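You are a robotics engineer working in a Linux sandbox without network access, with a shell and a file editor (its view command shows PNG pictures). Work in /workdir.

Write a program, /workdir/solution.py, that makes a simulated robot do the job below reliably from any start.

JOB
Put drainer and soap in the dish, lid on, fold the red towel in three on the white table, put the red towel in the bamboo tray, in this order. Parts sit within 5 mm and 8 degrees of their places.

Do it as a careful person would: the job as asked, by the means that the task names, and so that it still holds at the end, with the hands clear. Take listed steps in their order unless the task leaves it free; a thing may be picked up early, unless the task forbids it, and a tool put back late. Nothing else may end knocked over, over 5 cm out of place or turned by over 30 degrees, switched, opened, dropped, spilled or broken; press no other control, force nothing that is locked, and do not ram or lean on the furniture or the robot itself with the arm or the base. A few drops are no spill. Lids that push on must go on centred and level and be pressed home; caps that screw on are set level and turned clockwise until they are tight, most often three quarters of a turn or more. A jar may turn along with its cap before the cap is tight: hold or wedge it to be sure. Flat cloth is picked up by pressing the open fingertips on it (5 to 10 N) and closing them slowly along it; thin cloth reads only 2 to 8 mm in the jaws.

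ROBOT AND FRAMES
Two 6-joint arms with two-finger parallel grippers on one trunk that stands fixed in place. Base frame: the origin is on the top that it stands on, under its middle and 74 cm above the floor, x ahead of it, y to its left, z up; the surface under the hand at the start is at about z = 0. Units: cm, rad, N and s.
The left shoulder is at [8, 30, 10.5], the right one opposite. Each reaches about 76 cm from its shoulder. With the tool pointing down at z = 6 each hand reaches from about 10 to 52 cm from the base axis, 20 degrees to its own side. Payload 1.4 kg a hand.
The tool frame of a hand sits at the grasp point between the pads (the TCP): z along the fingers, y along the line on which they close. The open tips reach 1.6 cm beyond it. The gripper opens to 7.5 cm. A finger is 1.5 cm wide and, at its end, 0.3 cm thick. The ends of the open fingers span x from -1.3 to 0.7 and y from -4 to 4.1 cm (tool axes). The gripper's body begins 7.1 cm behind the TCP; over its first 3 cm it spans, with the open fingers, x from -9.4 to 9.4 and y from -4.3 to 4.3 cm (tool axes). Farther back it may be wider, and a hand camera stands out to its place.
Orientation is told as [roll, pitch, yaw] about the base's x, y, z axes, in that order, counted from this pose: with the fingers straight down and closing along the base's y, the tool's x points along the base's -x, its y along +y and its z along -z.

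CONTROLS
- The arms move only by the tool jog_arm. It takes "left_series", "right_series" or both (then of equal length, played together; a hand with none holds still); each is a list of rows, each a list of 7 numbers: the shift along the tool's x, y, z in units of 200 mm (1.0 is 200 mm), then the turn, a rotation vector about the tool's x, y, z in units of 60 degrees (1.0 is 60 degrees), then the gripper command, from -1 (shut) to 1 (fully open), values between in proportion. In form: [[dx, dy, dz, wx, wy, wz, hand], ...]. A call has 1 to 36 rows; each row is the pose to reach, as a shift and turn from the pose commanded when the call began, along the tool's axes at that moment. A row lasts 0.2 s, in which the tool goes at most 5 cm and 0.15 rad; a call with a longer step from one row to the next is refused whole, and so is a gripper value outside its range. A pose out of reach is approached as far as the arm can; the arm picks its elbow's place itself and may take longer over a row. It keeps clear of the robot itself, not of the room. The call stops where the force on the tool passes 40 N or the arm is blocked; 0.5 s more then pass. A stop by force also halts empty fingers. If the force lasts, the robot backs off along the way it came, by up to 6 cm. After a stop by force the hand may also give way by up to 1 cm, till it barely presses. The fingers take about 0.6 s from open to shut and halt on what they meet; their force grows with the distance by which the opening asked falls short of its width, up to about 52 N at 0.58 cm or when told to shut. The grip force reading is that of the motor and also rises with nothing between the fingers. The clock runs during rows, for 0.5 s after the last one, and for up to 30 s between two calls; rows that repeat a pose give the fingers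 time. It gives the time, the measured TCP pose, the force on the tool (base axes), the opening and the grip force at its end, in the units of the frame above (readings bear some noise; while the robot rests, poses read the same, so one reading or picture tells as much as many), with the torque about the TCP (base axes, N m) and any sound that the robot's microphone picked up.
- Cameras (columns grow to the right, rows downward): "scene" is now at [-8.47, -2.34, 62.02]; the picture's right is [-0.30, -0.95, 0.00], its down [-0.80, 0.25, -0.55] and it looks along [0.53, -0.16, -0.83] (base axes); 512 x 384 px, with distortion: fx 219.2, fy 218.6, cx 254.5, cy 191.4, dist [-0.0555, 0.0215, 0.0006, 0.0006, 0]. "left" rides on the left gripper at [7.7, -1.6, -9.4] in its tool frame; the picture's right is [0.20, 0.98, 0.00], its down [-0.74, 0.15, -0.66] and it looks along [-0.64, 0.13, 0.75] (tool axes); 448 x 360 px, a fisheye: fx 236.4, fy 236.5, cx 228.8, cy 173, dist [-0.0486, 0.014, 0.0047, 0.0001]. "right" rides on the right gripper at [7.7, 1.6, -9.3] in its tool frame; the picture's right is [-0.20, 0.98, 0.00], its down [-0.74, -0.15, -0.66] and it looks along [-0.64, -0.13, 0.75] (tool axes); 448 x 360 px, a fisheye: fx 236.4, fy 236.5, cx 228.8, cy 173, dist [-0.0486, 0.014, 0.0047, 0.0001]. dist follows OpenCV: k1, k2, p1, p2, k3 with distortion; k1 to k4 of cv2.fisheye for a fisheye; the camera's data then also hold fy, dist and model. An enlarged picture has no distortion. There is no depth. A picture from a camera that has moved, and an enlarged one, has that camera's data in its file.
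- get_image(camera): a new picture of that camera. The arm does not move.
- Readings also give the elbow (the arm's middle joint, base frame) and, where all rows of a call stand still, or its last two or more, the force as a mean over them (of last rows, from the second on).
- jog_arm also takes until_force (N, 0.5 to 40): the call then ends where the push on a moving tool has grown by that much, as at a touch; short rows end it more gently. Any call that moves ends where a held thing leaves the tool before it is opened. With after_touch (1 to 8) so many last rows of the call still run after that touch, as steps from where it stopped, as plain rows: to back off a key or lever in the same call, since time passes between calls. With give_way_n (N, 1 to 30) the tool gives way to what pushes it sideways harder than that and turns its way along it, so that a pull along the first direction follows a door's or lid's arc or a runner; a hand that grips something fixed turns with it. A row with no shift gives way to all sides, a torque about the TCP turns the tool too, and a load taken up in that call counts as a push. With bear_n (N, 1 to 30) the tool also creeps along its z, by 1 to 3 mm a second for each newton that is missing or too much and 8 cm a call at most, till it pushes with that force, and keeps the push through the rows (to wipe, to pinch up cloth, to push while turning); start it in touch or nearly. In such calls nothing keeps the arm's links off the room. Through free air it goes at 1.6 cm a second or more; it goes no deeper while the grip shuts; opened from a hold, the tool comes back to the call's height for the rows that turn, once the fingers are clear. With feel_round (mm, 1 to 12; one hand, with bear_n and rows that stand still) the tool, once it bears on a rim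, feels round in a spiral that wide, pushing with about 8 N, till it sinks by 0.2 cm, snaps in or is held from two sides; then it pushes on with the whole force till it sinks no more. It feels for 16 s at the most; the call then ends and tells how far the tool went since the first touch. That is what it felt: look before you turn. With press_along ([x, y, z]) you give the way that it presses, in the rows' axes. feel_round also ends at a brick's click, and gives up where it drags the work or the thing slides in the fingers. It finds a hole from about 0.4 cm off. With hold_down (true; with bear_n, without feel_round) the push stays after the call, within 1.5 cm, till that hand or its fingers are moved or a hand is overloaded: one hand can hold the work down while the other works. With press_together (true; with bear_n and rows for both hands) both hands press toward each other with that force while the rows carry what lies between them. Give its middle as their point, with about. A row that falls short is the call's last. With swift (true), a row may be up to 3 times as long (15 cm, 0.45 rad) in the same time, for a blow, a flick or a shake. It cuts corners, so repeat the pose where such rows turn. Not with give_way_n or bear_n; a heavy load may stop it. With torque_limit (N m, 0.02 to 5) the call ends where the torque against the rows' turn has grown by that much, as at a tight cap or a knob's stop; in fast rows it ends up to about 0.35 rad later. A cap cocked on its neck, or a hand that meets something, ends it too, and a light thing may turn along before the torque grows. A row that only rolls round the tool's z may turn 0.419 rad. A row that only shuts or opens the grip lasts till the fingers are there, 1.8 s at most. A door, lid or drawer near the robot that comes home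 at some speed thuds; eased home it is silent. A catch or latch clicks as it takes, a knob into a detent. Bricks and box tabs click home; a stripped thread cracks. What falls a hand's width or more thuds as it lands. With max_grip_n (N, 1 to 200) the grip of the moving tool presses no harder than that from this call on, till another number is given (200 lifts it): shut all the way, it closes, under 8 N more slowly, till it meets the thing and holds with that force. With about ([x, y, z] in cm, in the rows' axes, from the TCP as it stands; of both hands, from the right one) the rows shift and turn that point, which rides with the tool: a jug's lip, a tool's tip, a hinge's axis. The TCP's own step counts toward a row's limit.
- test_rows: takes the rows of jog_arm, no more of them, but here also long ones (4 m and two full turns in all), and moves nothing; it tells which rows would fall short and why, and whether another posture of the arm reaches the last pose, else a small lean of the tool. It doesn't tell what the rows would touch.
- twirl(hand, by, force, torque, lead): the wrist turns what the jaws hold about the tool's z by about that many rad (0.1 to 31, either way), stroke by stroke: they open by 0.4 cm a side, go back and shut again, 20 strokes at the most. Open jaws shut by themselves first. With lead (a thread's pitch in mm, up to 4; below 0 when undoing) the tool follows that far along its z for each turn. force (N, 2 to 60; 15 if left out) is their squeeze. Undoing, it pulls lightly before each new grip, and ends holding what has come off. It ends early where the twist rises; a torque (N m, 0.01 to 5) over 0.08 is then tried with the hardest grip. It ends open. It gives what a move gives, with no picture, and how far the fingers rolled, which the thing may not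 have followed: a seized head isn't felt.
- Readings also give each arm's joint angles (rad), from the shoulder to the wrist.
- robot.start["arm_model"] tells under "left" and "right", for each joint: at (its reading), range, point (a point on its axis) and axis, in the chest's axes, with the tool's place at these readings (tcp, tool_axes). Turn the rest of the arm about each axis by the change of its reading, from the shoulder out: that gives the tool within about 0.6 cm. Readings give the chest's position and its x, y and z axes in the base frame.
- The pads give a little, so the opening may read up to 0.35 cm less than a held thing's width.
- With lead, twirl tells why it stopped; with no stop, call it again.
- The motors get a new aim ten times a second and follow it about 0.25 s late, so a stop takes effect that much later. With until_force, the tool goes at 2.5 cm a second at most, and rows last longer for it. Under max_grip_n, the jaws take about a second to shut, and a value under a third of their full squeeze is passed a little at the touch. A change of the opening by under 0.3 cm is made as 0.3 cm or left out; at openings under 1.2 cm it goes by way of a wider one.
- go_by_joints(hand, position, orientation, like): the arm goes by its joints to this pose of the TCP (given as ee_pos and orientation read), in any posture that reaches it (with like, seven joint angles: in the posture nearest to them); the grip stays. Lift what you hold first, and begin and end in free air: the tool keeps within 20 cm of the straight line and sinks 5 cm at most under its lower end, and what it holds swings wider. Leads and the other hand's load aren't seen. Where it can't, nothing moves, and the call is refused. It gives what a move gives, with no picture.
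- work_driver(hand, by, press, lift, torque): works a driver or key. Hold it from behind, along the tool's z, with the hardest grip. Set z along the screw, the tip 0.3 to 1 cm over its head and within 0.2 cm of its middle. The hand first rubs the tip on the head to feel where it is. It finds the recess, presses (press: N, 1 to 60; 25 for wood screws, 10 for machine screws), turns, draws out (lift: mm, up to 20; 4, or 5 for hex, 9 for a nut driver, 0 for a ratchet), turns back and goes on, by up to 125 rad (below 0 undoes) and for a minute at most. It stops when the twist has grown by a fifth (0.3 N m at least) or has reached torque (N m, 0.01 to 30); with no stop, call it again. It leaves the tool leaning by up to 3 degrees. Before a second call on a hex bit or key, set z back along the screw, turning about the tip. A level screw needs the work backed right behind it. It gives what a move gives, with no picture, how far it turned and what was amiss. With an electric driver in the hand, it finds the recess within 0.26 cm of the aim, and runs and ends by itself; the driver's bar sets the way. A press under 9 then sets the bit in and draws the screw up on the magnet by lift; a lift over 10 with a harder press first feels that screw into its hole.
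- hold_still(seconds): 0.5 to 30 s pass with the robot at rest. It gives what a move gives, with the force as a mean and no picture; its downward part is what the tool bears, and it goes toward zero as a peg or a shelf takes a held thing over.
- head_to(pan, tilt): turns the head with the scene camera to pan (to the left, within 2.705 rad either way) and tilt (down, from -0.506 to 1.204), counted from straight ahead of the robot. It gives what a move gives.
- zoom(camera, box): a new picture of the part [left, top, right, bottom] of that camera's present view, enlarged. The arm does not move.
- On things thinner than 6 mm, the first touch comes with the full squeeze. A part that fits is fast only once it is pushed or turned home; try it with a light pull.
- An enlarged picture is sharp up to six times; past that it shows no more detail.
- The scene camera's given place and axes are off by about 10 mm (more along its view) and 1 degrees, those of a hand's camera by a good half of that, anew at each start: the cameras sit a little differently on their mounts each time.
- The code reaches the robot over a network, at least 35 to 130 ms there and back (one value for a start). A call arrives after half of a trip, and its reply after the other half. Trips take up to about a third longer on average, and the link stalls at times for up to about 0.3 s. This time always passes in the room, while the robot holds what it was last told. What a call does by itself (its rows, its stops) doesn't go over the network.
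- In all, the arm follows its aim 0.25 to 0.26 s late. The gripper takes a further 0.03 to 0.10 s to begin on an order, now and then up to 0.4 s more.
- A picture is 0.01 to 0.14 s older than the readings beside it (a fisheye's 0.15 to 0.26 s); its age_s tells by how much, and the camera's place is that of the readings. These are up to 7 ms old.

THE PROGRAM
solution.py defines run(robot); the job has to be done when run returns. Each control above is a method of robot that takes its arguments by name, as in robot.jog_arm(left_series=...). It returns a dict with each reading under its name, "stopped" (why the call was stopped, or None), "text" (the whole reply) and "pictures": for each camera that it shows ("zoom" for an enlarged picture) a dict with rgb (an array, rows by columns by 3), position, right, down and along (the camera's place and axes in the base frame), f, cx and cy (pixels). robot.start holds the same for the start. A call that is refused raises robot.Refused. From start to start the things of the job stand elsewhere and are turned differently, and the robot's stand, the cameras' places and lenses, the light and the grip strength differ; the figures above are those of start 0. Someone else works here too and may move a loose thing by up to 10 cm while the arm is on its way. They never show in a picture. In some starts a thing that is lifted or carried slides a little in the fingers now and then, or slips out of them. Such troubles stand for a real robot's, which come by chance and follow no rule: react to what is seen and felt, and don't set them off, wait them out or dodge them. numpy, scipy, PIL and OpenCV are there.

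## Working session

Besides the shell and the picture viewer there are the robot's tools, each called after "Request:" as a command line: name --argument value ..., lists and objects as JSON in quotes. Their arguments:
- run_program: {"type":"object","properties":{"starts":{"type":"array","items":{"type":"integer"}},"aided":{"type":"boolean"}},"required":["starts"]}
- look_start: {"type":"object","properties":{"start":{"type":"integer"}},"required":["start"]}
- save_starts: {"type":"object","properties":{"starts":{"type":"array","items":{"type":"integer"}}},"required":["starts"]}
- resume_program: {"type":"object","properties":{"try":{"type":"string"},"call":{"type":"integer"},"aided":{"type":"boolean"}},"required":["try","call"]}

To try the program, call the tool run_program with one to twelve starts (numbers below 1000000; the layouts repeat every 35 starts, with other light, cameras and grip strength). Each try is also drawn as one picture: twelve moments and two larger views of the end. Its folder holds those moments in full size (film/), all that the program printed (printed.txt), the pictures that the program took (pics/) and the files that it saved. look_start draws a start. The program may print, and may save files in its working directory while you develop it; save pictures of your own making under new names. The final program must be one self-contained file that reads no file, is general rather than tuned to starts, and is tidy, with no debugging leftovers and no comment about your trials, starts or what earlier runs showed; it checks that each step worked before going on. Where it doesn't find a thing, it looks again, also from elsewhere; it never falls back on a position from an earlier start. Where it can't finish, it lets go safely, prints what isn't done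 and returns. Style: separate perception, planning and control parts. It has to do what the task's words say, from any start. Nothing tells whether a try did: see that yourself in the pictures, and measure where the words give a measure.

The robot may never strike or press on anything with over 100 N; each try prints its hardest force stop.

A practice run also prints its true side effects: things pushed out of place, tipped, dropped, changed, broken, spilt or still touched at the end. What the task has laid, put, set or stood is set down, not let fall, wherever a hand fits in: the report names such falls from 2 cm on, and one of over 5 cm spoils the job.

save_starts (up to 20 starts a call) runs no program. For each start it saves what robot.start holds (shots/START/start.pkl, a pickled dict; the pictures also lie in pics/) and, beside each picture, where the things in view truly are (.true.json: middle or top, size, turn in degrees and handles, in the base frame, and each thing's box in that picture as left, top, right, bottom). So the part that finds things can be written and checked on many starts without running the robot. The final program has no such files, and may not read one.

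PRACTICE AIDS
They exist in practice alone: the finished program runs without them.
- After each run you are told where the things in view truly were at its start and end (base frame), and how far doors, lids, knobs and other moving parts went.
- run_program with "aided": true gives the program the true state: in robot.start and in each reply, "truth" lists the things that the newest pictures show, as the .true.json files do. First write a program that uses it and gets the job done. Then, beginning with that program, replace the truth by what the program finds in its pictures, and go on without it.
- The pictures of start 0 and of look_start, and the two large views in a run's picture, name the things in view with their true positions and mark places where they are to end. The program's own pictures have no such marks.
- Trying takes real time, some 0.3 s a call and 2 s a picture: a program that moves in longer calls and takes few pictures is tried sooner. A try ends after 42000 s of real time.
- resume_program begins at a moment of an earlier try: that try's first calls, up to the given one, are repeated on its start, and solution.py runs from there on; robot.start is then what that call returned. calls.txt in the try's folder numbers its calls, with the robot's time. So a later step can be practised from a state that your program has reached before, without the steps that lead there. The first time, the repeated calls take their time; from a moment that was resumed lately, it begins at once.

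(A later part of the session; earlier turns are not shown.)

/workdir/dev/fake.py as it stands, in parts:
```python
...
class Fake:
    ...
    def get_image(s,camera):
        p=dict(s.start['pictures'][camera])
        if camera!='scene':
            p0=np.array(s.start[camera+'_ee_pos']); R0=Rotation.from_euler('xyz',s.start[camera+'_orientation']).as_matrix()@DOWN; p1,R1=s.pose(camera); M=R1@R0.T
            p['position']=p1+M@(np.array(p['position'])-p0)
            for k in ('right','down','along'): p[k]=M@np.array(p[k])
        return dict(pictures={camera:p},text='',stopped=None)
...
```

View /workdir/runs/119_start693/film.png

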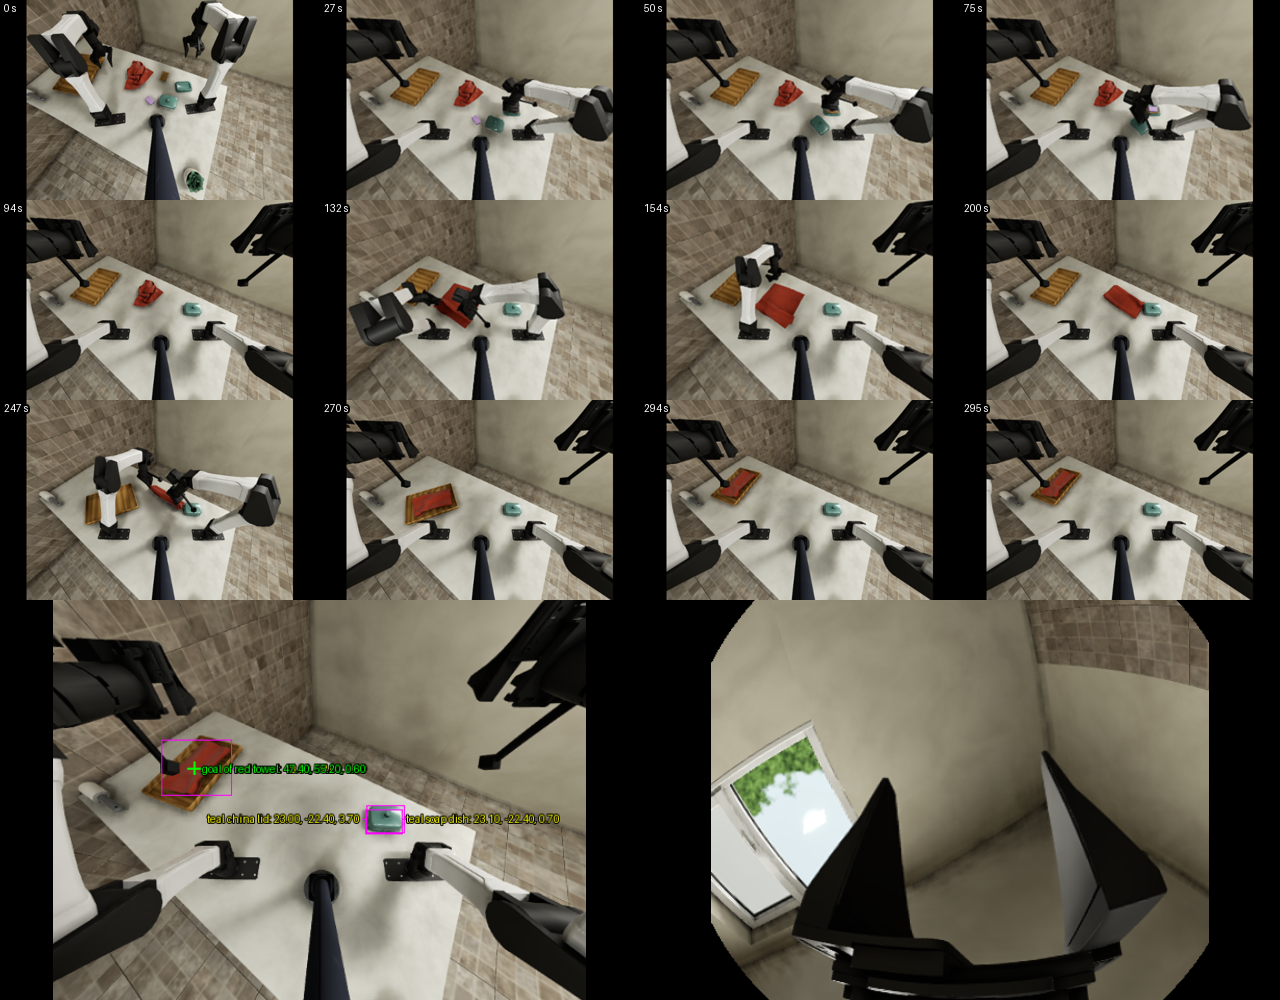

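```bash
cd /workdir/dev; cat src/60_job.py; cat src/30_control.py
```

```text
# ======================================================================================================================
# The job: getting about and looking round
# ======================================================================================================================

class Workplace:
    """The robot at its table: moves the hands through free air and keeps the scene up to date."""

    HEAD_TILT = 1.0

    def __init__(self, robot):
        self.arms = Arms(robot)
        self.eyes = Eyes(self.arms)
        self.scene = None
        self.pan = None

    def begin(self):
        """Draws both arms back, sets the scene camera right and finds the table."""
        self.play({hand: np.linspace(self.arms.joints(hand), PARKED, 30) for hand in HANDS}, OPEN)
        self.turn_head(0.0)
        if not self.eyes.calibrate_scene():
            self.eyes.calibrate_scene()
        self.scene = Scene(find_table(self.eyes.look("scene")))
        note('table', self.scene.table[0], np.degrees(yaw_of(self.scene.table)), self.eyes.correction['scene'])

    def turn_head(self, pan):
        if pan != self.pan:
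            self.arms.call("head_to", pan=pan, tilt=self.HEAD_TILT)
            self.pan = pan

    def play(self, paths, opening):
        """Moves the arms together along paths of joint angles."""
        count = int(max(rows_needed(hand, path)[-1] for hand, path in paths.items())) + 1
        poses = {hand: [(*forward(hand, joints), opening) for joints in spread_over(hand, path, count)]
                 for hand, path in paths.items()}
        if not self.arms.follow(poses):
            raise Failed("an arm was stopped on its way")
        for hand in self.arms.unsure & set(paths):
            self.arms.resync(hand, paths[hand])

    def travel(self, hand, joints, opening, scene=None):
        """Takes an empty hand to these joint angles, round all that is known to be in the way."""
        if joints is None or joint_room(joints) < 0:
            raise Failed(f"the {hand} hand cannot reach its aim")
        self.arms.check_aim(hand)
        start, other = inverse(hand, *self.arms.aim[hand]), other_hand(hand)
        start = self.arms.joints(hand) if joint_room(start) < -0.05 else start
        if np.abs(joints - start).max() > 0.03:
            path = joint_path(hand, start, joints, opening, Obstacles(scene or self.scene),
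                              arm_spheres(other, self.arms.joints(other), OPEN))
            if path is None:
                raise Failed(f"the {hand} arm finds no free way")
            self.play({hand: path}, opening)

    def park(self, swing=0.0):
        """Draws the arms back, swung outward by this angle, the one that is farther from there first."""
        goal = PARKED - [swing, 0, 0, 0, 0, 0]
        for hand in sorted(HANDS, key=lambda hand: -np.abs(self.arms.joints(hand) - goal).sum()):
            self.travel(hand, goal, OPEN)

    def viewpoints(self):
        """Brings one camera after another into place: the head's past the arms, then those of the hands."""
        for swing, pan in ((0.0, 0.0), (0.9, 0.0), (-0.5, 0.0), (0.9, -0.6), (0.9, 0.6)):
            self.park(swing)
            self.turn_head(pan)
            yield "scene"
        for hand, swing in itertools.product(HANDS[::-1], (0.8, 0.0, -0.8)):
            self.park()
            self.travel(hand, LOOKOUT - [swing, 0, 0, 0, 0, 0], OPEN)
            yield hand

    def survey(self, needed, optional=()):
        """Finds the towel and these things, the needed ones from as many viewpoints as it takes.

        A doubtful sighting of a needed thing counts only if it is the best from three viewpoints.
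        """
        scene, doubtful = self.scene, {shape: NOT_SEEN for shape in THINGS if shape in (*needed, *optional)}
        for count, camera in enumerate(self.viewpoints(), 1):
            whole = self.eyes.look(camera)
            for shape in list(doubtful):
                doubtful[shape] = best_fit(doubtful[shape], find_thing(self.eyes, camera, whole, shape, scene))
                if doubtful[shape][1] > BEYOND_DOUBT[shape]:
                    scene.poses[shape], _ = doubtful.pop(shape)
                    doubtful.update({other: NOT_SEEN for other in doubtful if other.material == shape.material})
            if count == 1:
                overview, scene.cloth = whole, cloth_points(whole, scene.table)
            sighted = {shape: pose for shape, (pose, _) in doubtful.items() if pose}
            missing = [shape for shape in needed if shape in doubtful and (count < 3 or shape not in sighted)]
            scene.poses.update({} if missing else sighted)
            scene.clutter = find_clutter(overview, scene)
            if not missing:
                return
        raise Failed(f"the {missing[0].name} is nowhere to be seen")


# ======================================================================================================================
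# The job: the soap dish
# ======================================================================================================================

class Assembly:
    """Puts the drainer, the soap and the lid in their places."""

    ORDER = (DRAINER, SOAP, LID)
    GRIP_FORCE = 25

    def __init__(self, workplace):
        self.place, self.arms, self.eyes = workplace, workplace.arms, workplace.eyes
        self.held, self.misses = None, 0

    def run(self, seated=0):
        """Moves one part after another until both a hand's camera and the head's show them all in their places."""
        scene = self.place.scene
        for _ in range(24):
            shape = next((later for later in self.ORDER[:seated:-1] if scene.on_dish(later)), self.ORDER[seated])
            try:
                error = self.move(shape, shape is self.ORDER[seated] and not scene.on_dish(LID))
            except Failed as reason:
                note('failed', reason)
                error = self.let_go()
            self.look()
            note('seat error', shape.name, scene.seat_error(shape), error, truth_error(shape))
            if error is not None and self.sits_well(shape, error):
                seated += 1
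            while not all(map(self.still_seated, self.ORDER[:seated])) and not scene.on_dish(LID):
                seated -= 1
            if seated == len(self.ORDER):
                return
        raise Failed(f"the {self.ORDER[seated].name} is not in its place")

    def look(self):
        """Finds the dish and those parts that no other one covers."""
        self.place.survey((LID,), (DISH,))
        if not self.place.scene.on_dish(LID):
            self.place.survey((SOAP, DISH), (DRAINER,))
            if not self.place.scene.on_dish(SOAP):
                self.place.survey((DRAINER,))

    @staticmethod
    def close_enough(error, limit):
        return np.linalg.norm(error[:2]) < limit and abs(error[2]) < limit / 4

    def sits_well(self, shape, error):
        """Whether the part is in its place, by the head's camera and by the error that the hand's has shown."""
        scene = self.place.scene
        if shape is LID:
            close_up = self.eyes.enlarge("scene", self.eyes.look("scene"), around(scene.poses[LID], LID, 2.5))
            if not lid_is_home(close_up, scene):
                return False
        return self.close_enough((error + scene.seat_error(shape)) / 2, HANDLING[shape].tolerance)

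    def still_seated(self, shape):
        return self.close_enough(self.place.scene.seat_error(shape), 0.9)

    def move(self, shape, into_dish):
        """Takes a part to the dish or to a spare place. If it now sits in the dish, tells how far off it is."""
        scene = self.place.scene
        free = shape is LID or (self.misses < 3 and (scene.in_dish(shape) or not scene.on_dish(shape)))
        transfer = free and plan_transfer(shape, scene, into_dish)
        if not transfer:
            return self.make_room(shape)
        note('plan', shape.name, transfer.hand, np.arccos(-transfer.grip[1][2, 2]), transfer.width, transfer.into_dish)
        dish = self.preview(transfer) if shape is LID and transfer.into_dish else None
        self.take(shape, transfer)
        return self.seat(shape, dish) if transfer.into_dish else self.set_aside(shape, transfer.goal)

    def make_room(self, shape):
        """For a part that can't be moved as things stand: takes the lid away, or draws the part into the clear."""
        scene, self.misses = self.place.scene, 0
        if shape is LID:
            raise Failed("no hand can move the lid")
        lid_is_near = distance(scene.poses[LID][0], scene.poses[DISH][0]) < 12.5
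        if lid_is_near and (scene.in_dish(shape) or room_round(shape, scene) > 2.5):
            self.move(LID, False)
        else:
            self.nudge(shape, *plan_nudge(shape, scene))

    def nudge(self, shape, hand, rot, shift):
        """Presses the shut fingers on the part and draws it along."""
        scene = self.place.scene
        note('nudge', shape.name, hand, np.arccos(-rot[2, 2]), shift)
        touching = tcp_for(raised(scene.poses[shape], shape.height)[0], rot), rot
        self.place.travel(hand, inverse(hand, *raised(touching, HOVER)), OPEN)
        seen = fit_by_hand(self.eyes.look(hand), shape, scene.poses, 2.0, ASKEW, sure=0.3)
        touching = tcp_for(placed(shape.height * UP, seen), rot), rot
        self.arms.set_jaws([hand], 0.0)
        self.arms.settle({hand: raised(touching, 0.8)}, shift=1.0)
        path = [within_reach(hand, (touching[0] + share * (shift - 0.5 * UP), rot)) for share in np.linspace(0, 1.3, 6)]
        self.arms.follow({hand: [pressing(hand, pose, 7.0) for pose in path[:1] + path]}, shift=0.8)
        note('nudged', self.arms.pose(hand)[0] - touching[0], self.arms.reading[hand + '_wrist_force'])
        self.arms.settle({hand: within_reach(hand, raised(self.arms.pose(hand), HOVER))}, shift=1.5)

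    def preview(self, transfer):
        """The dish as the hand sees it from where it will hold the lid, which then hides most of it."""
        hand, scene = transfer.hand, transfer.scene
        high, low = (compose((at_height(transfer.goal[0], height), transfer.goal[1]), transfer.grip)
                     for height in (HANDLING[LID].over_dish, ABOVE_RIM))
        self.place.travel(hand, inverse(hand, *high), OPEN, scene)
        self.arms.settle({hand: low})
        return fit_by_hand(self.eyes.look(hand), DISH, scene.poses, 2.0)

    def take(self, shape, transfer):
        """Grips the part where the hand's camera shows it, and lifts it."""
        hand, poses, start = transfer.hand, dict(transfer.scene.poses), transfer.scene.poses[shape]
        self.misses += 1
        if transfer.scene.in_dish(shape):
            transfer.grip = raised(transfer.grip, max(ABOVE_RIM - lowest_tip(compose(start, transfer.grip)), 0))
        self.place.travel(hand, reaching(hand, raised(compose(start, transfer.grip), HOVER), 0.3), OPEN, transfer.scene)
        self.straddle(transfer, poses)
        self.arms.set_jaws([hand], 0.0, max_grip_n=self.GRIP_FORCE)
        self.held = transfer
        if not self.holding():
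            self.release()
            raise Failed(f"the fingers did not close on the {shape.name}")
        near_dish, self.misses = distance(start[0], poses[DISH][0]) < 12, 0
        height = HANDLING[shape].over_dish if near_dish else HANDLING[shape].carry_height
        self.arms.settle({hand: raised(self.arms.pose(hand), height - start[0][2])})
        transfer.grip = compose(inverted(self.in_hand(shape, self.eyes.look(hand), poses[DISH])), self.arms.pose(hand))

    def straddle(self, transfer, poses):
        """Centres the open fingers over the part by the hand's camera, and lowers them to either side of it."""
        shape, hand, trim = transfer.shape, transfer.hand, np.zeros(3)
        spread = ASKEW if transfer.scene.on_dish(shape) else IN_AIR
        for count in range(6):
            poses[shape] = fit_by_hand(self.eyes.look(hand), shape, poses, 0.0 if count else 2.0, spread)
            goal = compose(poses[shape], transfer.grip)
            goal = within_reach(hand, goal) if spread is ASKEW else goal
            sideways = at_height(goal[0] - self.arms.pose(hand)[0], 0.0) @ goal[1][:, 1]
            if count and abs(sideways) < 0.22 * (transfer.opening - transfer.width):
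                break
            trim = self.arms.approach(hand, (*raised(goal, 1.8), transfer.opening), trim, shift=2.0)
        for _ in range(3):
            trim = self.arms.approach(hand, goal, trim, shift=2.0)
            miss = np.linalg.norm(self.arms.pose(hand)[0] - goal[0])
            note('at grip', self.arms.pose(hand)[0] - goal[0], count)
            if miss < 0.45:
                break
        if miss > 0.9:
            self.arms.settle({hand: within_reach(hand, raised(self.arms.pose(hand), HOVER))})
            raise Failed(f"the fingers do not get round the {shape.name}")

    def holding(self):
        note('width', self.arms.width(self.held.hand), self.arms.reading[self.held.hand + '_gripper_force'])
        return self.arms.squeezes(self.held.hand) and abs(self.arms.width(self.held.hand) - self.held.width) < 0.7

    def held_pose(self):
        return compose(self.arms.pose(self.held.hand), inverted(self.held.grip))

    def in_hand(self, shape, view, dish):
        """Where the picture shows the part that is in the fingers."""
        if not self.holding():
            raise Failed(f"the {shape.name} has slipped")
        return fit_by_hand(view, shape, {**self.held.scene.poses, shape: self.held_pose(), DISH: dish}, 0.0, IN_HAND)

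    def carry(self, shape, *goals):
        """Takes the held part to the first of these poses that it can get to; from the dish, it first goes well up."""
        held, now = self.held, self.held_pose()
        starts = [*clear_of_dish(shape, now), now] if distance(now[0], held.scene.poses[DISH][0]) < 9 else [now]
        path = first_found(carry_path(shape, held.hand, held.grip, start, goal, held.scene, most_lean=0.12)
                           for goal, start in itertools.product(goals, starts))
        if path is None:
            raise Failed(f"there is no way to carry the {shape.name}")
        if not self.arms.track({held.hand: path}, shift=3.0):
            raise Failed(f"carrying the {shape.name} was cut short")

    def seat(self, shape, previewed):
        """Carries the part over the dish, lines it up by the hand's camera, sets it down and looks how it sits."""
        transfer, handling = self.held, HANDLING[shape]
        hand, dish = transfer.hand, previewed or transfer.scene.poses[DISH]
        spare = [raised(pose, dish[0][2]) for pose in clear_of_dish(shape, (dish[0], transfer.goal[1]))]
        self.carry(shape, *spare, (at_height(transfer.goal[0], handling.over_dish), transfer.goal[1]))
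        stage, trim, limits = 0, np.zeros(3), (0.5, 0.2, 0.45 if shape is LID else 0.2)
        for count in range(16):
            view = self.eyes.look(hand)
            part = self.in_hand(shape, view, dish)
            dish = fit_by_hand(view, DISH, {DISH: previewed or dish, shape: part}, 0.0 if count or previewed else 1.6,
                               REVISITED if previewed else NEXT_SIGHT if count else FIRST_SIGHT)
            tool, off = self.arms.pose(hand), distance(compose(inverted(dish), part)[0], (0, 0))
            note('relative', compose(inverted(dish), part)[0], np.degrees(wrap(yaw_of(part) - yaw_of(dish), np.pi)), 'true', truth_error(shape))
            stage = stage + 1 if off < limits[stage] + 0.015 * count else 0
            if stage == 3:
                break
            bottom = max(SEAT[shape] - 0.05, ABOVE_RIM - lowest_tip(compose(inverted(part), tool)))
            goal = lined_up(tool, part, dish, (handling.last_check + 1.0, handling.last_check, bottom)[stage])
            trim = self.arms.approach(hand, goal, trim * [1, 1, stage < 2], shift=0.8)
        else:
            raise Failed(f"the {shape.name} cannot be lined up")
        if shape is LID:
            self.rock(hand, goal)
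        self.release()
        self.place.scene.poses[shape] = transfer.goal
        return seating_error(self.eyes.look(hand), shape, dish)

    def rock(self, hand, pose):
        """Presses lightly and goes round in a small circle, so that the lid finds its way over the rim."""
        middle, rot = pressing(hand, forward(hand, reaching(hand, pose, 0.16)), 2.5)
        ring = 0.42 * at_height(direction(np.arange(0, 7.1, 0.785)), 0)
        self.arms.track({hand: [within_reach(hand, (middle + step, rot)) for step in (0, *ring, 0)]})

    def set_aside(self, shape, goal):
        self.carry(shape, (at_height(goal[0], HANDLING[shape].carry_height), goal[1]))
        self.arms.settle({self.held.hand: compose(raised(goal, -0.3), self.held.grip)}, shift=1.0)
        self.release()
        self.place.scene.poses[shape] = goal

    def release(self):
        """Opens the fingers and lifts them; where something keeps them from opening, tries again a little higher."""
        hand, self.held = self.held.hand, None
        opening = min(self.arms.width(hand) + 1.9, OPEN)
        for _ in range(4):
            self.arms.set_jaws([hand], opening)
            if self.arms.width(hand) > opening - 0.7:
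                break
            note('blocked', self.arms.width(hand))
            self.arms.set_jaws([hand], 0.0)
            self.arms.settle({hand: raised(self.arms.pose(hand), 0.35)})
        self.arms.settle({hand: raised(self.arms.pose(hand), HOVER)}, shift=1.5, max_grip_n=200)

    def let_go(self):
        """After a mishap: sets down what is still in the fingers, on a free place nearby."""
        if self.held and self.arms.squeezes(self.held.hand):
            shape, now = self.held.shape, self.held_pose()
            scene = replace(self.held.scene, poses={**self.held.scene.poses, shape: now})
            for xy in spare_places(shape, scene, now[0])[:20]:
                try:
                    return self.set_aside(shape, standing(xy, yaw_of(now)))
                except Failed:
                    continue
        if self.held:
            self.release()


# ======================================================================================================================
# Control
# ======================================================================================================================

class Arms:
    """Moves the arms along paths of poses and keeps track of the pose and opening that each one was last told."""

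    ROWS, ROW_SHIFT, ROW_TURN = 36, 4.9, 0.147
    SWING = np.array([0.7, 1, 1, 1, 1, 0.7])

    def __init__(self, robot):
        self.robot = robot
        self.reading = robot.start
        self.aim = {hand: self.pose(hand) for hand in HANDS}
        self.opening = {hand: OPEN if self.width(hand) > 1 else 0.0 for hand in HANDS}
        self.unsure = set()  # the hands whose command is known only from their readings

    def pose(self, hand):
        turned = Rotation.from_euler("xyz", self.reading[f"{hand}_orientation"]).as_matrix()
        return np.array(self.reading[f"{hand}_ee_pos"], float), turned @ DOWN

    def joints(self, hand):
        return np.delete(self.reading[f"{hand}_joint angles"], 2)

    def width(self, hand):
        return self.reading[f"{hand}_width"]

    def squeezes(self, hand):
        """Whether the fingers press on something thicker than cloth."""
        return self.width(hand) > 1.0 and self.reading[f"{hand}_gripper_force"] > 1.5

    def call(self, control, **arguments):
        try:
            reply = getattr(self.robot, control)(**arguments)
        except self.robot.Refused as reason:
            raise Failed(f"the robot refused {control}: {reason}") from reason
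        if "left_ee_pos" in reply:
            self.reading = reply
        return reply

    def steps(self, paths, shift, turn):
        """Cuts paths of equal length into rows that both hands can play together."""
        rows = {hand: [] for hand in paths}
        last = {hand: (*self.aim[hand], self.opening[hand]) for hand in paths}
        for points in zip(*paths.values()):
            goals = {hand: (np.asarray(p[0], float), p[1], p[2] if len(p) > 2 else last[hand][2])
                     for hand, p in zip(paths, points)}
            count = max(max(np.linalg.norm(goal[0] - last[hand][0]) / shift,
                            np.linalg.norm(rotation_vector(last[hand][1].T @ goal[1])) / turn, 1)
                        for hand, goal in goals.items())
            count = int(np.ceil(count))
            for hand, goal in goals.items():
                rows[hand] += [(*blend(last[hand], goal, (k + 1) / count), goal[2]) for k in range(count)]
            last = goals
        return rows

    def eased(self, hand, rows):
        """The rows with a start and a stop that take one swing of the hanging towel, and so don't set it swinging."""
        rows = [(*self.aim[hand], rows[0][2])] + rows
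        progress = np.cumsum(np.convolve(np.ones(len(rows) - 1), self.SWING / self.SWING.sum()))
        index = np.minimum(progress.astype(int), len(rows) - 2)
        return [(*blend(rows[k], rows[k + 1], share), rows[k + 1][2]) for k, share in zip(index, progress - index)]

    def follow(self, paths, shift=ROW_SHIFT, turn=ROW_TURN, ease=False, **options):
        """Plays paths of (position, rotation[, opening]); tells whether the hands got to their ends."""
        rows = self.steps(paths, shift, turn)
        if ease:
            rows = {hand: self.eased(hand, series) for hand, series in rows.items()}
        for _ in range(8):
            done = self.jog({hand: series[:self.ROWS] for hand, series in rows.items()}, **options)
            rows = self.steps({hand: series[done:] for hand, series in rows.items()}, self.ROW_SHIFT, self.ROW_TURN)
            if not done or not any(rows.values()):
                return done > 0
        return False

    def jog(self, rows, **options):
        """Plays one call, which ends where a row falls short. Gives the number of rows played; 0 after a mishap."""
        before = {hand: self.joints(hand) for hand in rows}
        series = {f"{hand}_series": [self.encode(hand, *row) for row in rows[hand]] for hand in rows}
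        reply = self.call("jog_arm", **series, **options)
        short = re.search(r"out of reach.*?row (\d+)", reply["text"])
        done = int(short[1]) if short else max(map(len, rows.values()))
        for hand, path in rows.items():
            self.aim[hand], self.opening[hand] = path[done - 1][:2], path[0 if reply["stopped"] else done - 1][2]
            if reply["stopped"] or f"{hand} hand out of reach" in reply["text"]:
                self.resync(hand, [before[hand], self.joints(hand)])
        miss = max(np.linalg.norm(self.aim[hand][0] - path[done - 1][0]) for hand, path in rows.items())
        return 0 if reply["stopped"] or miss > 2.5 else done

    def encode(self, hand, position, rot, opening):
        start, axes = self.aim[hand]
        row = [*(axes.T @ (position - start) / 20), *(rotation_vector(axes.T @ rot) / (np.pi / 3)),
               np.clip(2 * opening / OPEN - 1, -1, 1)]
        return [float(value) for value in row]

    def resync(self, hand, way):
        """Works out the command from the readings: having come this way, each joint trails it by its friction."""
        lead = np.zeros(6)
        for step in np.diff(way, axis=0):
            lead = np.clip(lead + step, -DEAD_BAND, DEAD_BAND)
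        self.aim[hand] = forward(hand, self.joints(hand) + lead)
        self.unsure.add(hand)

    def check_aim(self, hand):
        """A hand that rests in free air is where it was told to be."""
        if np.linalg.norm(self.aim[hand][0] - self.pose(hand)[0]) > 2.5:
            note('LAG', hand, self.aim[hand][0] - self.pose(hand)[0])
            self.resync(hand, [self.joints(hand)])

    def go(self, goals, **options):
        return self.follow({hand: [goal] for hand, goal in goals.items()}, **options)

    def set_jaws(self, hands, opening, **options):
        return self.go({hand: (*self.aim[hand], opening) for hand in hands}, **options)

    def overshoot(self, hand, pose):
        """The command that brings the readings to this pose in spite of the joints' friction."""
        joints = reaching(hand, pose, 0.16)
        if joints is None:
            raise Failed(f"the {hand} hand cannot reach its aim")
        return (*forward(hand, joints + DEAD_BAND * np.clip((joints - self.joints(hand)) / 0.004, -1, 1)), *pose[2:])

    def leading(self, hand, path):
        """The commands that keep the readings on a path of poses in spite of the joints' friction."""
        commands, last = [], self.joints(hand)
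        lead = np.nan_to_num(inverse(hand, *self.aim[hand]) - last)
        for joints in (inverse(hand, *pose) for pose in path):
            lead, last = np.clip(lead + DEAD_BAND * (joints - last) / 0.004, -DEAD_BAND, DEAD_BAND), joints
            commands.append(forward(hand, joints + lead))
        return commands

    def track(self, paths, **options):
        """Like `follow`, with the readings, rather than the command, on the paths."""
        return self.follow({hand: self.leading(hand, path) for hand, path in paths.items()}, **options)

    def settle(self, goals, shift=2.0, **options):
        """A short, straight move that ends with the readings, rather than the command, at the goals."""
        return self.go({hand: self.overshoot(hand, goal) for hand, goal in goals.items()}, shift=shift, **options)

    def approach(self, hand, goal, trim, shift=1.0):
        """One of a series of short moves in free air. `trim` makes up for earlier misses; gives the next trim."""
        self.settle({hand: (goal[0] + trim, *goal[1:])}, shift)
        return np.clip(trim + 0.45 * (goal[0] - self.pose(hand)[0]), -0.5, 0.5)

    def insist(self, hand, goal):
        """Makes up for the joints' give under a steady load, by commanding them on by what they lag."""
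        for _ in range(3):
            lag = np.clip(np.nan_to_num(inverse(hand, *goal) - self.joints(hand)), -0.09, 0.09)
            joints = within_limits(inverse(hand, *self.aim[hand]) + lag, 0.02)
            if np.all(np.abs(lag) < DEAD_BAND + 0.008) or joint_room(joints) < 0:
                return
            if not self.go({hand: forward(hand, joints)}, shift=1.0, turn=0.04):
                return

    def coax(self, hand, goal, way):
        """Eases fingers that stick on the table on to their goal, which lies this way."""
        for _ in range(4):
            if (tip_of(goal) - tip_of(self.pose(hand)))[:2] @ way < 0.7:
                return
            note('coax', hand, (tip_of(goal) - tip_of(self.pose(hand)))[:2] @ way, self.reading[hand + '_wrist_force'])
            position, rot = self.aim[hand]
            self.go({hand: within_reach(hand, (position + at_height(0.4 * way, 0.15), rot))})
```

```bash
cd /workdir
cat > solution.py <<'E'
def run(robot):
    for key in ("right_ee_pos", "right_orientation", "right_joint angles", "right_wrist_force", "right_width"):
        print(key, robot.start.get(key))
    robot.get_image(camera="right")
    robot.get_image(camera="scene")
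E
```

```text
(no output)
```

Request:
resume_program --try "119_start693" --call 46

```text
start 693: the program ran to its end; ended at 40 s after 2 calls; force stops 0; side effects: none; picture: runs/132_start693/film.png
truly, at the start (base frame, cm): teal soap dish middle [23.2, -22.3, 0.7], turned 86.0 degrees; slatted soap drainer middle [33.8, -9.9, 0.7], turned 153.0 degrees; purple soap bar middle [15.5, 3.0, 1.0], turned -143.0 degrees; teal china lid middle [12.3, -8.9, 3.2], turned 68.0 degrees; red towel middle [38.9, 11.1, 2.0], its own corners [[53.1, 12.9, 1.2], [38.3, 18.2, 0.3], [30.9, 18.2, 3.1], [39.3, -2.3, 0.3]], 27% lying open; white table top [26.3, 22.7, 0.0], turned 58.0 degrees; bamboo tray inside top [47.0, 55.8, 0.6], turned 71.0 degrees; bamboo tray middle [47.0, 55.8, 1.4], turned 71.0 degrees
truly, at the end (base frame, cm): teal soap dish middle [23.2, -22.3, 0.7], turned 86.0 degrees; slatted soap drainer middle [23.0, -22.5, 1.3], turned -92.0 degrees; purple soap bar middle [15.5, 3.0, 1.0], turned -143.0 degrees; teal china lid middle [12.3, -8.9, 3.2], turned 68.0 degrees; red towel middle [38.9, 11.1, 2.0], its own corners [[53.1, 12.9, 1.2], [38.3, 18.2, 0.3], [30.9, 18.2, 3.1], [39.3, -2.3, 0.3]], 27% lying open; white table top [26.3, 22.7, 0.0], turned 58.0 degrees; bamboo tray inside top [47.0, 55.8, 0.6], turned 71.0 degrees
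right_ee_pos [15.93, 3.21, 6.04]
right_orientation [0.005, -0.03, 0.637]
right_joint angles [1.216, 0.421, 0.0, 1.566, 1.127, 1.581, 0.579]
right_wrist_force [-1.7, -6.9, -0.9]
right_width 7.49
```

Request:
resume_program --try "119_start693" --call 51

```text
start 693: the program ran to its end; ended at 44 s after 2 calls; force stops 0; side effects: welcome soap is still touched; picture: runs/133_start693/film.png
truly, at the start (base frame, cm): teal soap dish middle [23.2, -22.3, 0.7], turned 86.0 degrees; slatted soap drainer middle [33.8, -9.9, 0.7], turned 153.0 degrees; purple soap bar middle [15.5, 3.0, 1.0], turned -143.0 degrees; teal china lid middle [12.3, -8.9, 3.2], turned 68.0 degrees; red towel middle [38.9, 11.1, 2.0], its own corners [[53.1, 12.9, 1.2], [38.3, 18.2, 0.3], [30.9, 18.2, 3.1], [39.3, -2.3, 0.3]], 27% lying open; white table top [26.3, 22.7, 0.0], turned 58.0 degrees; bamboo tray inside top [47.0, 55.8, 0.6], turned 71.0 degrees; bamboo tray middle [47.0, 55.8, 1.4], turned 71.0 degrees
truly, at the end (base frame, cm): teal soap dish middle [23.2, -22.3, 0.7], turned 86.0 degrees; slatted soap drainer middle [23.0, -22.5, 1.3], turned -92.0 degrees; purple soap bar middle [15.6, 2.9, 1.0], turned -143.0 degrees; teal china lid middle [12.3, -8.9, 3.2], turned 68.0 degrees; red towel middle [38.9, 11.1, 2.0], its own corners [[53.1, 12.9, 1.2], [38.3, 18.2, 0.3], [30.9, 18.2, 3.1], [39.3, -2.3, 0.3]], 27% lying open; white table top [26.3, 22.7, 0.0], turned 58.0 degrees; bamboo tray inside top [47.0, 55.8, 0.6], turned 71.0 degrees
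right_ee_pos [16.84, 1.43, 2.21]
right_orientation [-0.059, 0.03, 0.691]
right_joint angles [1.194, 0.489, 0.0, 1.635, 1.072, 1.609, 0.503]
right_wrist_force [-0.5, -1.5, 0.6]
right_width 3.96
```

```bash
cd /workdir; cp solution.py dev/stub.py; cp dev/final_119.py solution.py; tail -n 8 runs/13[2-3]_start693/printed.txt; ls runs/13[2-3]_start693/pics
```

```text
==> runs/132_start693/printed.txt <==
right_ee_pos [15.93, 3.21, 6.04]
right_orientation [0.005, -0.03, 0.637]
right_joint angles [1.216, 0.421, 0.0, 1.566, 1.127, 1.581, 0.579]
right_wrist_force [-1.7, -6.9, -0.9]
right_width 7.49

==> runs/133_start693/printed.txt <==
right_ee_pos [16.84, 1.43, 2.21]
right_orientation [-0.059, 0.03, 0.691]
right_joint angles [1.194, 0.489, 0.0, 1.635, 1.072, 1.609, 0.503]
right_wrist_force [-0.5, -1.5, 0.6]
right_width 3.96
runs/132_start693/pics:
054_right.json
054_right.png
055_scene.json
055_scene.png

runs/133_start693/pics:
061_right.json
061_right.png
062_scene.json
062_scene.png
```

```bash
cd /workdir/dev; cat src/50_plan.py src/52_plan_parts.py
```

```text
# ======================================================================================================================
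# Planning
# ======================================================================================================================

class Obstacles:
    """What stands on the table, as upright blocks: x, y, yaw, half length, half width, corner radius and height."""

    def __init__(self, scene, without=()):
        rows = [(*xy, 0, 6, 6, 6, 12) for xy in scene.clutter]
        rows += [(x, y, 0, 1.3, 1.3, 1.3, z) for x, y, z in scene.cloth]
        rows += [row for shape, pose in scene.poses.items() if shape not in without for row in self.body(shape, pose)]
        self.blocks = np.array([*rows, self.wall(scene)], float)

    def body(self, shape, pose):
        x, y, z = pose[0]
        return [(x, y, yaw_of(pose), *shape.half, 0.2 * shape.half.min(), z + shape.points[:, 2].max()),
                (x, y, 0, 1, 1, 1, z + shape.height)]

    @staticmethod
    def wall(scene):
        """The block of the wall at the tray's end of the table."""
        middle, along = scene.table[0][:2], scene.table[1][:2, 0]
        along = along * np.sign(along @ (scene.poses[TRAY][0][:2] - middle) if TRAY in scene.poses else along[1])
        return (*(middle + along * (TABLE_HALF[0] + 50)), heading(along), 51, 150, 1, 200)

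    def gap(self, centres, radii):
        """The least gap between the blocks and a set of spheres, or each of an array of such sets."""
        x, y, yaw, half_length, half_width, radius, height = self.blocks.T
        dx, dy = centres[..., :1] - x, centres[..., 1:2] - y
        along = np.abs(dx * np.cos(yaw) + dy * np.sin(yaw)) - half_length + radius
        across = np.abs(dy * np.cos(yaw) - dx * np.sin(yaw)) - half_width + radius
        side = np.hypot(np.maximum(along, 0), np.maximum(across, 0)) + np.minimum(np.maximum(along, across), 0) - radius
        top = centres[..., 2:] - height
        apart = np.hypot(np.maximum(side, 0), np.maximum(top, 0)) + np.minimum(np.maximum(side, top), 0)
        return (apart.min(-1) - radii).min(-1)

    def arm_gap(self, hand, joints, opening):
        """The least gap between an arm and the blocks, the robot itself or, but for the fingers, the table."""
        centres, radii = arm_spheres(hand, joints, opening)
        table = (centres[..., 7:-6, 2] - radii[7:-6]).min(-1)
        return np.minimum(np.minimum(self.gap(centres[..., 7:, :], radii[7:]), table), own_gap((centres, radii)))

    def clearance(self, hand, poses, opening, room=0.08):
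        """The arm's least gap for each of an array of tool poses; negative for those that are out of reach."""
        joints = inverse(hand, *poses)
        in_reach, gaps = joint_room(joints) > room, np.full(joints.shape[:-1], -1.0)
        gaps[in_reach] = self.arm_gap(hand, joints[in_reach], opening)
        return gaps


class OpenTrayObstacles(Obstacles):
    """The same for fingers that may reach into the tray, of which only the rim counts."""

    def body(self, shape, pose):
        if shape is not TRAY:
            return super().body(shape, pose)
        return [(*placed(at_height(side * RIM_HALF * axis, 0.0), pose)[:2], yaw_of(pose), *TRAY.half - RIM_HALF * axis,
                 0.1, TRAY.height) for axis in np.eye(2) for side in (-1, 1)]


def other_hand(hand):
    return HANDS[1 - HANDS.index(hand)]


RAISED = np.array([PARKED[1:5], [0.0, 1.45, 1.2, np.pi / 2], [0.45, 1.1, 0.95, np.pi / 2]])


def joint_path(hand, start, goal, opening, obstacles, other):
    """The shortest roomy one of a few ways through free air, else the roomiest, as a row of joint angles; or None."""
    def vias(joints):
        above = [reaching(hand, raised(forward(hand, joints), by), 0.6) for by in (5, 12)]
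        return [via for via in above if via is not None] + [np.array([joints[0], *high, joints[5]]) for high in RAISED]

    ways = [[start, *first, *second, goal] for first in [[], *zip(vias(start))] for second in [[], *zip(vias(goal))]]
    best = (-2.0, None)
    for way in sorted(ways, key=lambda way: np.linalg.norm(np.diff(way, axis=0), axis=1).sum()):
        path = np.vstack([start, resample(way, (np.abs(np.diff(way, axis=0)).max(1) / 0.04).astype(int) + 1)])
        spheres = arm_spheres(hand, path, opening)
        tips = spheres[0][:, -2:]
        gaps = np.min([obstacles.arm_gap(hand, path, opening), sphere_gap(spheres, other) - 2, tips[..., 2].min(1)], 0)
        gone = np.append(0, np.cumsum(np.linalg.norm(np.diff(tips[:, 0], axis=0), axis=1)))
        wanted = np.minimum(np.minimum(gaps[0] + 0.15 * gone, gaps[-1] + 0.15 * (gone[-1] - gone)) - 0.4, 2.5)
        best = max(best, ((gaps - wanted).min(), path), key=lambda option: option[0])
        if best[0] >= 0:
            break
    return best[1]


def rows_needed(hand, path):
    """For each point of a path of joint angles, how many rows it takes to get there."""
    tcps, rots = forward(hand, path)
    turns = np.linalg.norm(rotation_vector(np.swapaxes(rots[:-1], 1, 2) @ rots[1:]), axis=1)
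    shifts = np.linalg.norm(np.diff(tcps, axis=0), axis=1)
    return np.append(0, np.cumsum(np.maximum(np.maximum(turns / Arms.ROW_TURN, shifts / Arms.ROW_SHIFT), 1e-6))) * 1.06


def spread_over(hand, path, count):
    """So many points of a path of joint angles, equally far apart in rows."""
    rows = rows_needed(hand, path)
    return np.stack([np.interp(np.linspace(0, rows[-1], count + 1)[1:], rows, column) for column in path.T], 1)


def resample(corners, counts):
    """Points along a polyline, so many to each leg; the first corner is left out."""
    corners = np.array(corners, float)
    return np.concatenate([np.linspace(a, b, n + 1)[1:] for a, b, n in zip(corners, corners[1:], counts)])


# ======================================================================================================================
# Planning: moving the parts
# ======================================================================================================================

@dataclass(frozen=True)
class Handling:
    """How a part is handled.

    It is held at `hold_height` with the tips `depth` farther on; its foot is carried at `carry_height`, or at
    `over_dish`, and lined up at `last_check`. It is left alone if it sits within `tolerance` of its place. `widths`
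    tells its width for each turn of the hand, in degrees.
    """
    hold_height: float
    depth: float
    carry_height: float
    over_dish: float
    last_check: float
    tolerance: float
    widths: dict


HANDLING = {DRAINER: Handling(0.95, 0.35, 3.0, 3.2, 2.2, 0.42, {0: 5.2, 180: 5.2}),
            SOAP: Handling(1.2, 0.48, 3.2, 3.4, 2.7, 0.37, {0: 4.0, 180: 4.0, 90: 6.2, 270: 6.2}),
            LID: Handling(5.8, 1.0, 3.0, 5.4, 2.0, 0.55, dict.fromkeys(range(0, 360, 15), 2.0))}
HOVER = 3.2
ABOVE_RIM = DISH.height + 0.3


@dataclass
class Transfer:
    """One hand's way of taking a part to a goal. `grip` is the tool's pose in the part's frame."""
    shape: Shape
    hand: str
    grip: tuple
    width: float
    goal: tuple
    into_dish: bool
    scene: Scene

    @property
    def opening(self):
        return min(self.width + 2.6, OPEN)


class Grips:
    """All the ways of holding a part, as tool poses in the part's frame."""

    def __init__(self, shape):
        handling = HANDLING[shape]
        yaws, tilts = every(handling.widths, np.arange(-0.825, 0.83, 0.075)).T
        self.widths = np.array([handling.widths[yaw] for yaw in yaws])
        self.rots = tool_axes(np.radians(yaws), tilts)
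        self.tcps = tcp_for(handling.hold_height * UP + handling.depth * self.rots[..., 2], self.rots)
        self.cost = 2 * np.abs(tilts) + 1.5 * (self.widths > 6)

    def costs(self, hand, pose, lift, obstacles):
        """How awkward each grip is with the part at this pose and up to `lift` above; infinite if it can't be."""
        tcps, rots = placed(self.tcps, pose), pose[1] @ self.rots
        allowed = obstacles.clearance(hand, (tcps + lift * UP, rots), 0.0, room=0.04) > 0.5
        for width in np.unique(self.widths):
            pick = allowed & (self.widths == width)
            allowed[pick] = obstacles.clearance(hand, (tcps[pick], rots[pick]), min(width + 2.6, OPEN)) > 0.1
        joints = inverse(hand, tcps, rots)
        cost = 3 * hinge(0.25 - joint_room(joints)) + 0.08 * joints[:, 5] ** 2
        for farther in (1.0, 2.2):
            cost += 0.4 * falls_short(hand, (tcps, rots), farther, lift)
        return np.where(allowed, cost, np.inf)


def footprint(shape, pose, margin=0.3):
    """Spheres along the lower edge of a thing, for one pose or an array of them."""
    ring = at_height(square_grid((0, 0), 1, 0.5).reshape(-1, 2) * (shape.half - 0.5), 0.5)
    return pose[0][..., None, :] + ring @ np.swapaxes(pose[1], -1, -2), np.full(len(ring), 0.5 + margin)


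def clear_of_dish(shape, pose):
    """The pose at heights at which the part passes over what is in the dish, the safest first."""
    return [(at_height(pose[0], HANDLING[shape].over_dish + spare), pose[1]) for spare in (1.0, 0.5, 0.0)]


def carry_path(shape, hand, grip, start, goal, scene, most_lean=0.0):
    """Tool poses that take a held part, level and low, from one pose to another, or None."""
    if reaching(hand, compose(goal, grip), most_lean) is None:
        return None
    obstacles = Obstacles(scene, without=(shape,))
    vias = np.vstack([(start[0] + goal[0])[:2] / 2, square_grid((30, 0), 60, 4.0).reshape(-1, 2)])
    lengths = distance(vias, start[0]) + distance(vias, goal[0])
    vias = vias[np.argsort(lengths)][np.sort(lengths) < lengths[0] + 30]
    turn = wrap(yaw_of(goal) - yaw_of(start))
    for extra, via in itertools.product((0.0, 5.0), vias):
        height = HANDLING[shape].carry_height + extra
        counts = [int(distance(via, end[0]) / 2.5) + 2 for end in (start, goal)]
        places = resample([at_height(point, height) for point in (start[0], via, goal[0])], counts)
        places = np.vstack([at_height(start[0], height), places, goal[0]])
        for end in (start[0], goal[0]):
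            places[:-1, 2] = np.maximum(places[:-1, 2], end[2] - 0.3 * np.maximum(distance(places[:-1], end) - 11, 0))
        if table_margin(scene.table, places).min() < 2:
            continue
        along = np.linspace(0, 1, len(places))
        for by, power, lean in itertools.product((turn, turn - 2 * np.pi * np.sign(turn)), (1.0, 2.5, 0.4),
                                                 np.arange(0, most_lean + 1e-6, 0.06)):
            rots = turn_about(2, yaw_of(start) + by * along ** power)
            poses = leaning(hand, (places + rots @ grip[0] + lean * shape.half[0] * UP, rots @ grip[1]), lean)
            joints = inverse(hand, *poses)
            if joint_room(joints).min() > 0.03 and np.abs(np.diff(joints, axis=0)).max() < 1.2:
                feet = footprint(shape, (places, rots))
                gaps = obstacles.gap(*feet), body_gap(feet[0]) + 1.5, obstacles.arm_gap(hand, joints, 0) - 0.5
                if min(gap.min() for gap in gaps) > 0:
                    return list(zip(*poses))
    return None


def spare_places(shape, scene, near):
    """Free places on the table for a part, the nearest first."""
    places = square_grid((30, 0), 60, 4.0).reshape(-1, 2)
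    radius = np.linalg.norm(shape.half) + 1.5
    gaps = Obstacles(scene, without=(shape,)).gap(at_height(places, 0.0)[:, None], np.array([radius]))
    places = places[(gaps > 0) & (table_margin(scene.table, places) > radius) & (body_gap(places) > radius)]
    return places[np.argsort(distance(places, scene.poses[shape][0]) + 0.6 * distance(places, near))]


def plan_transfer(shape, scene, into_dish):
    """The way to move a part, if need be with the hand brushing the towel; or None."""
    scenes = (replace(scene, cloth=scene.cloth * [1, 1, share] - (1 - share) * UP) for share in (1.0, 0.6, 0.2))
    return first_found(transfer_among(shape, flatter, into_dish) for flatter in scenes)


def beside_dish(shape, scene):
    """What is in the way of a hand that holds this part within the dish's rim."""
    return Obstacles(scene, without=[shape] + [other for other in (DISH, DRAINER, SOAP) if scene.in_dish(other)])


def transfer_among(shape, scene, into_dish):
    """The way to put a part in the dish or, if that is not wanted or can't be done in one go, on a spare place."""
    grips, start, seat = Grips(shape), scene.poses[shape], scene.seat(shape)
    at_seat, elsewhere = beside_dish(shape, scene), Obstacles(scene, without=(shape,))
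    at_start = at_seat if scene.in_dish(shape) else elsewhere
    seats = [(seat[0], turn_about(2, turn) @ seat[1]) for turn in (0, np.pi)]
    picks = {hand: grips.costs(hand, start, HOVER, at_start) + grips.cost for hand in HANDS}
    lift = HANDLING[shape].over_dish - SEAT[shape]
    puts = {(hand, k): grips.costs(hand, seats[k], lift, at_seat) for hand in HANDS for k in (0, 1)}
    lifted = (at_height(start[0], HANDLING[shape].over_dish if distance(start[0], seat[0]) < 12 else 0.0), start[1])

    def best_of(options, into_dish):
        ranked = sorted(((cost[index], index, hand, goal) for hand, goal, cost in options
                         for index in np.argsort(cost)[:3] if np.isfinite(cost[index])), key=lambda option: option[0])
        for _, index, hand, goal in ranked[:5]:
            grip = grips.tcps[index], grips.rots[index]
            height = HANDLING[shape].over_dish if into_dish else HANDLING[shape].carry_height
            if carry_path(shape, hand, grip, lifted, (at_height(goal[0], height), goal[1]), scene):
                return Transfer(shape, hand, grip, grips.widths[index], goal, into_dish, scene)
        return None

    turns = [abs(wrap(yaw_of(goal) - yaw_of(start))) for goal in seats]
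    transfer = into_dish and best_of([(hand, seats[k], picks[hand] + cost + 0.15 * turns[k])
                                      for (hand, k), cost in puts.items()], True)
    if transfer:
        return transfer
    finishes = {hand: np.minimum(puts[hand, 0], puts[hand, 1]) + grips.cost for hand in HANDS}
    if not into_dish:
        finishes = {hand: np.minimum(cost, 10) for hand, cost in finishes.items()}
    if not (np.isfinite(list(picks.values())).any() and np.isfinite(list(finishes.values())).any()):
        return None
    for places in np.array_split(spare_places(shape, scene, seat[0])[:90:2], 3):
        options = []
        for xy, turn in itertools.product(places, np.radians(np.arange(-150, 181, 30))):
            goal = standing(xy, yaw_of(start) + turn)
            costs = {hand: grips.costs(hand, goal, HOVER + 2, elsewhere) for hand in HANDS}
            after = min((costs[hand] + finishes[hand]).min() for hand in HANDS) + 0.03 * distance(xy, start[0])
            options += [(hand, goal, picks[hand] + costs[hand] + after) for hand in HANDS]
        transfer = best_of(options, False)
        if transfer:
            return transfer
    return None


def room_round(shape, scene, shifts=np.zeros(3)):
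    """The gap, seen from above, between a part and the other things; also for each of an array of its shifts."""
    position, rot = scene.poses[shape]
    return Obstacles(scene, without=(shape,)).gap(*footprint(shape, (at_height(position, -20.0) + shifts, rot), 0.0))


def plan_nudge(shape, scene):
    """The hand, the orientation of its shut fingers, and the shift by which they draw a part into the clear."""
    top = raised(scene.poses[shape], shape.height)[0]
    lengths, angles = every((3, 5, 8), np.radians(range(0, 360, 20))).T
    shifts = at_height(lengths[:, None] * direction(angles), 0.0)
    rooms = np.array([room_round(shape, scene, share * shifts) for share in np.linspace(0, 1, 5)])
    cost = hinge(3.5 - rooms[-1]) + 3 * hinge(np.minimum(rooms[0], 0.5) - rooms.min(0)) + 0.1 * distance(shifts, (0, 0))
    cost += hinge(6 - np.minimum(table_margin(scene.table, top + shifts), body_gap(top + shifts)))
    obstacles, options = Obstacles(scene, without=(DISH, DRAINER, SOAP)), []
    for hand, tilt, roll in itertools.product(HANDS, np.arange(0, 1.01, 0.1), (0.0, -0.8, 0.8)):
        rot = tool_axes(bearing(hand, top) + roll, tilt, bearing(hand, top))
        gaps = [obstacles.clearance(hand, (tcp_for(tips, rot), rot), 0.0, room=0.12)
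                for tips in np.broadcast_arrays(top + HOVER * UP, top, top + shifts)]
        reach = distance(top + shifts, arm_base(hand))
        total = cost + tilt + 0.3 * abs(roll) + 0.3 * (hinge(reach - 42) + hinge(18 - reach))
        total = np.where(np.min(gaps, 0) > 0, total, np.inf)
        options.append((total.min(), hand, rot, shifts[total.argmin()]))
    best = min(options, key=lambda option: option[0])
    if not np.isfinite(best[0]):
        raise Failed(f"no hand can move the {shape.name}")
    return best[1:]


def lined_up(tool, part, dish, height):
    """The tool's pose that brings the held part square over the dish; all three poses are as one picture shows them."""
    local = compose(inverted(dish), part)
    level = turn_about(2, yaw_of(dish))
    spin = -wrap(yaw_of(local), np.pi)
    lean = np.cross(local[1][:, 2], UP)
    lean *= max(1 - 0.06 / max(np.linalg.norm(lean), 1e-6), 0)
    turn = level @ turn_about(2, spin) @ rotation_matrix(lean) @ level.T
    return part[0] + level @ (height * UP - local[0]) + turn @ (tool[0] - part[0]), turn @ tool[1]


def lowest_tip(tool):
    """The height of the lowest corner of the fingertips."""
    return placed(FINGER[:3], tool)[:, 2].min()
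```

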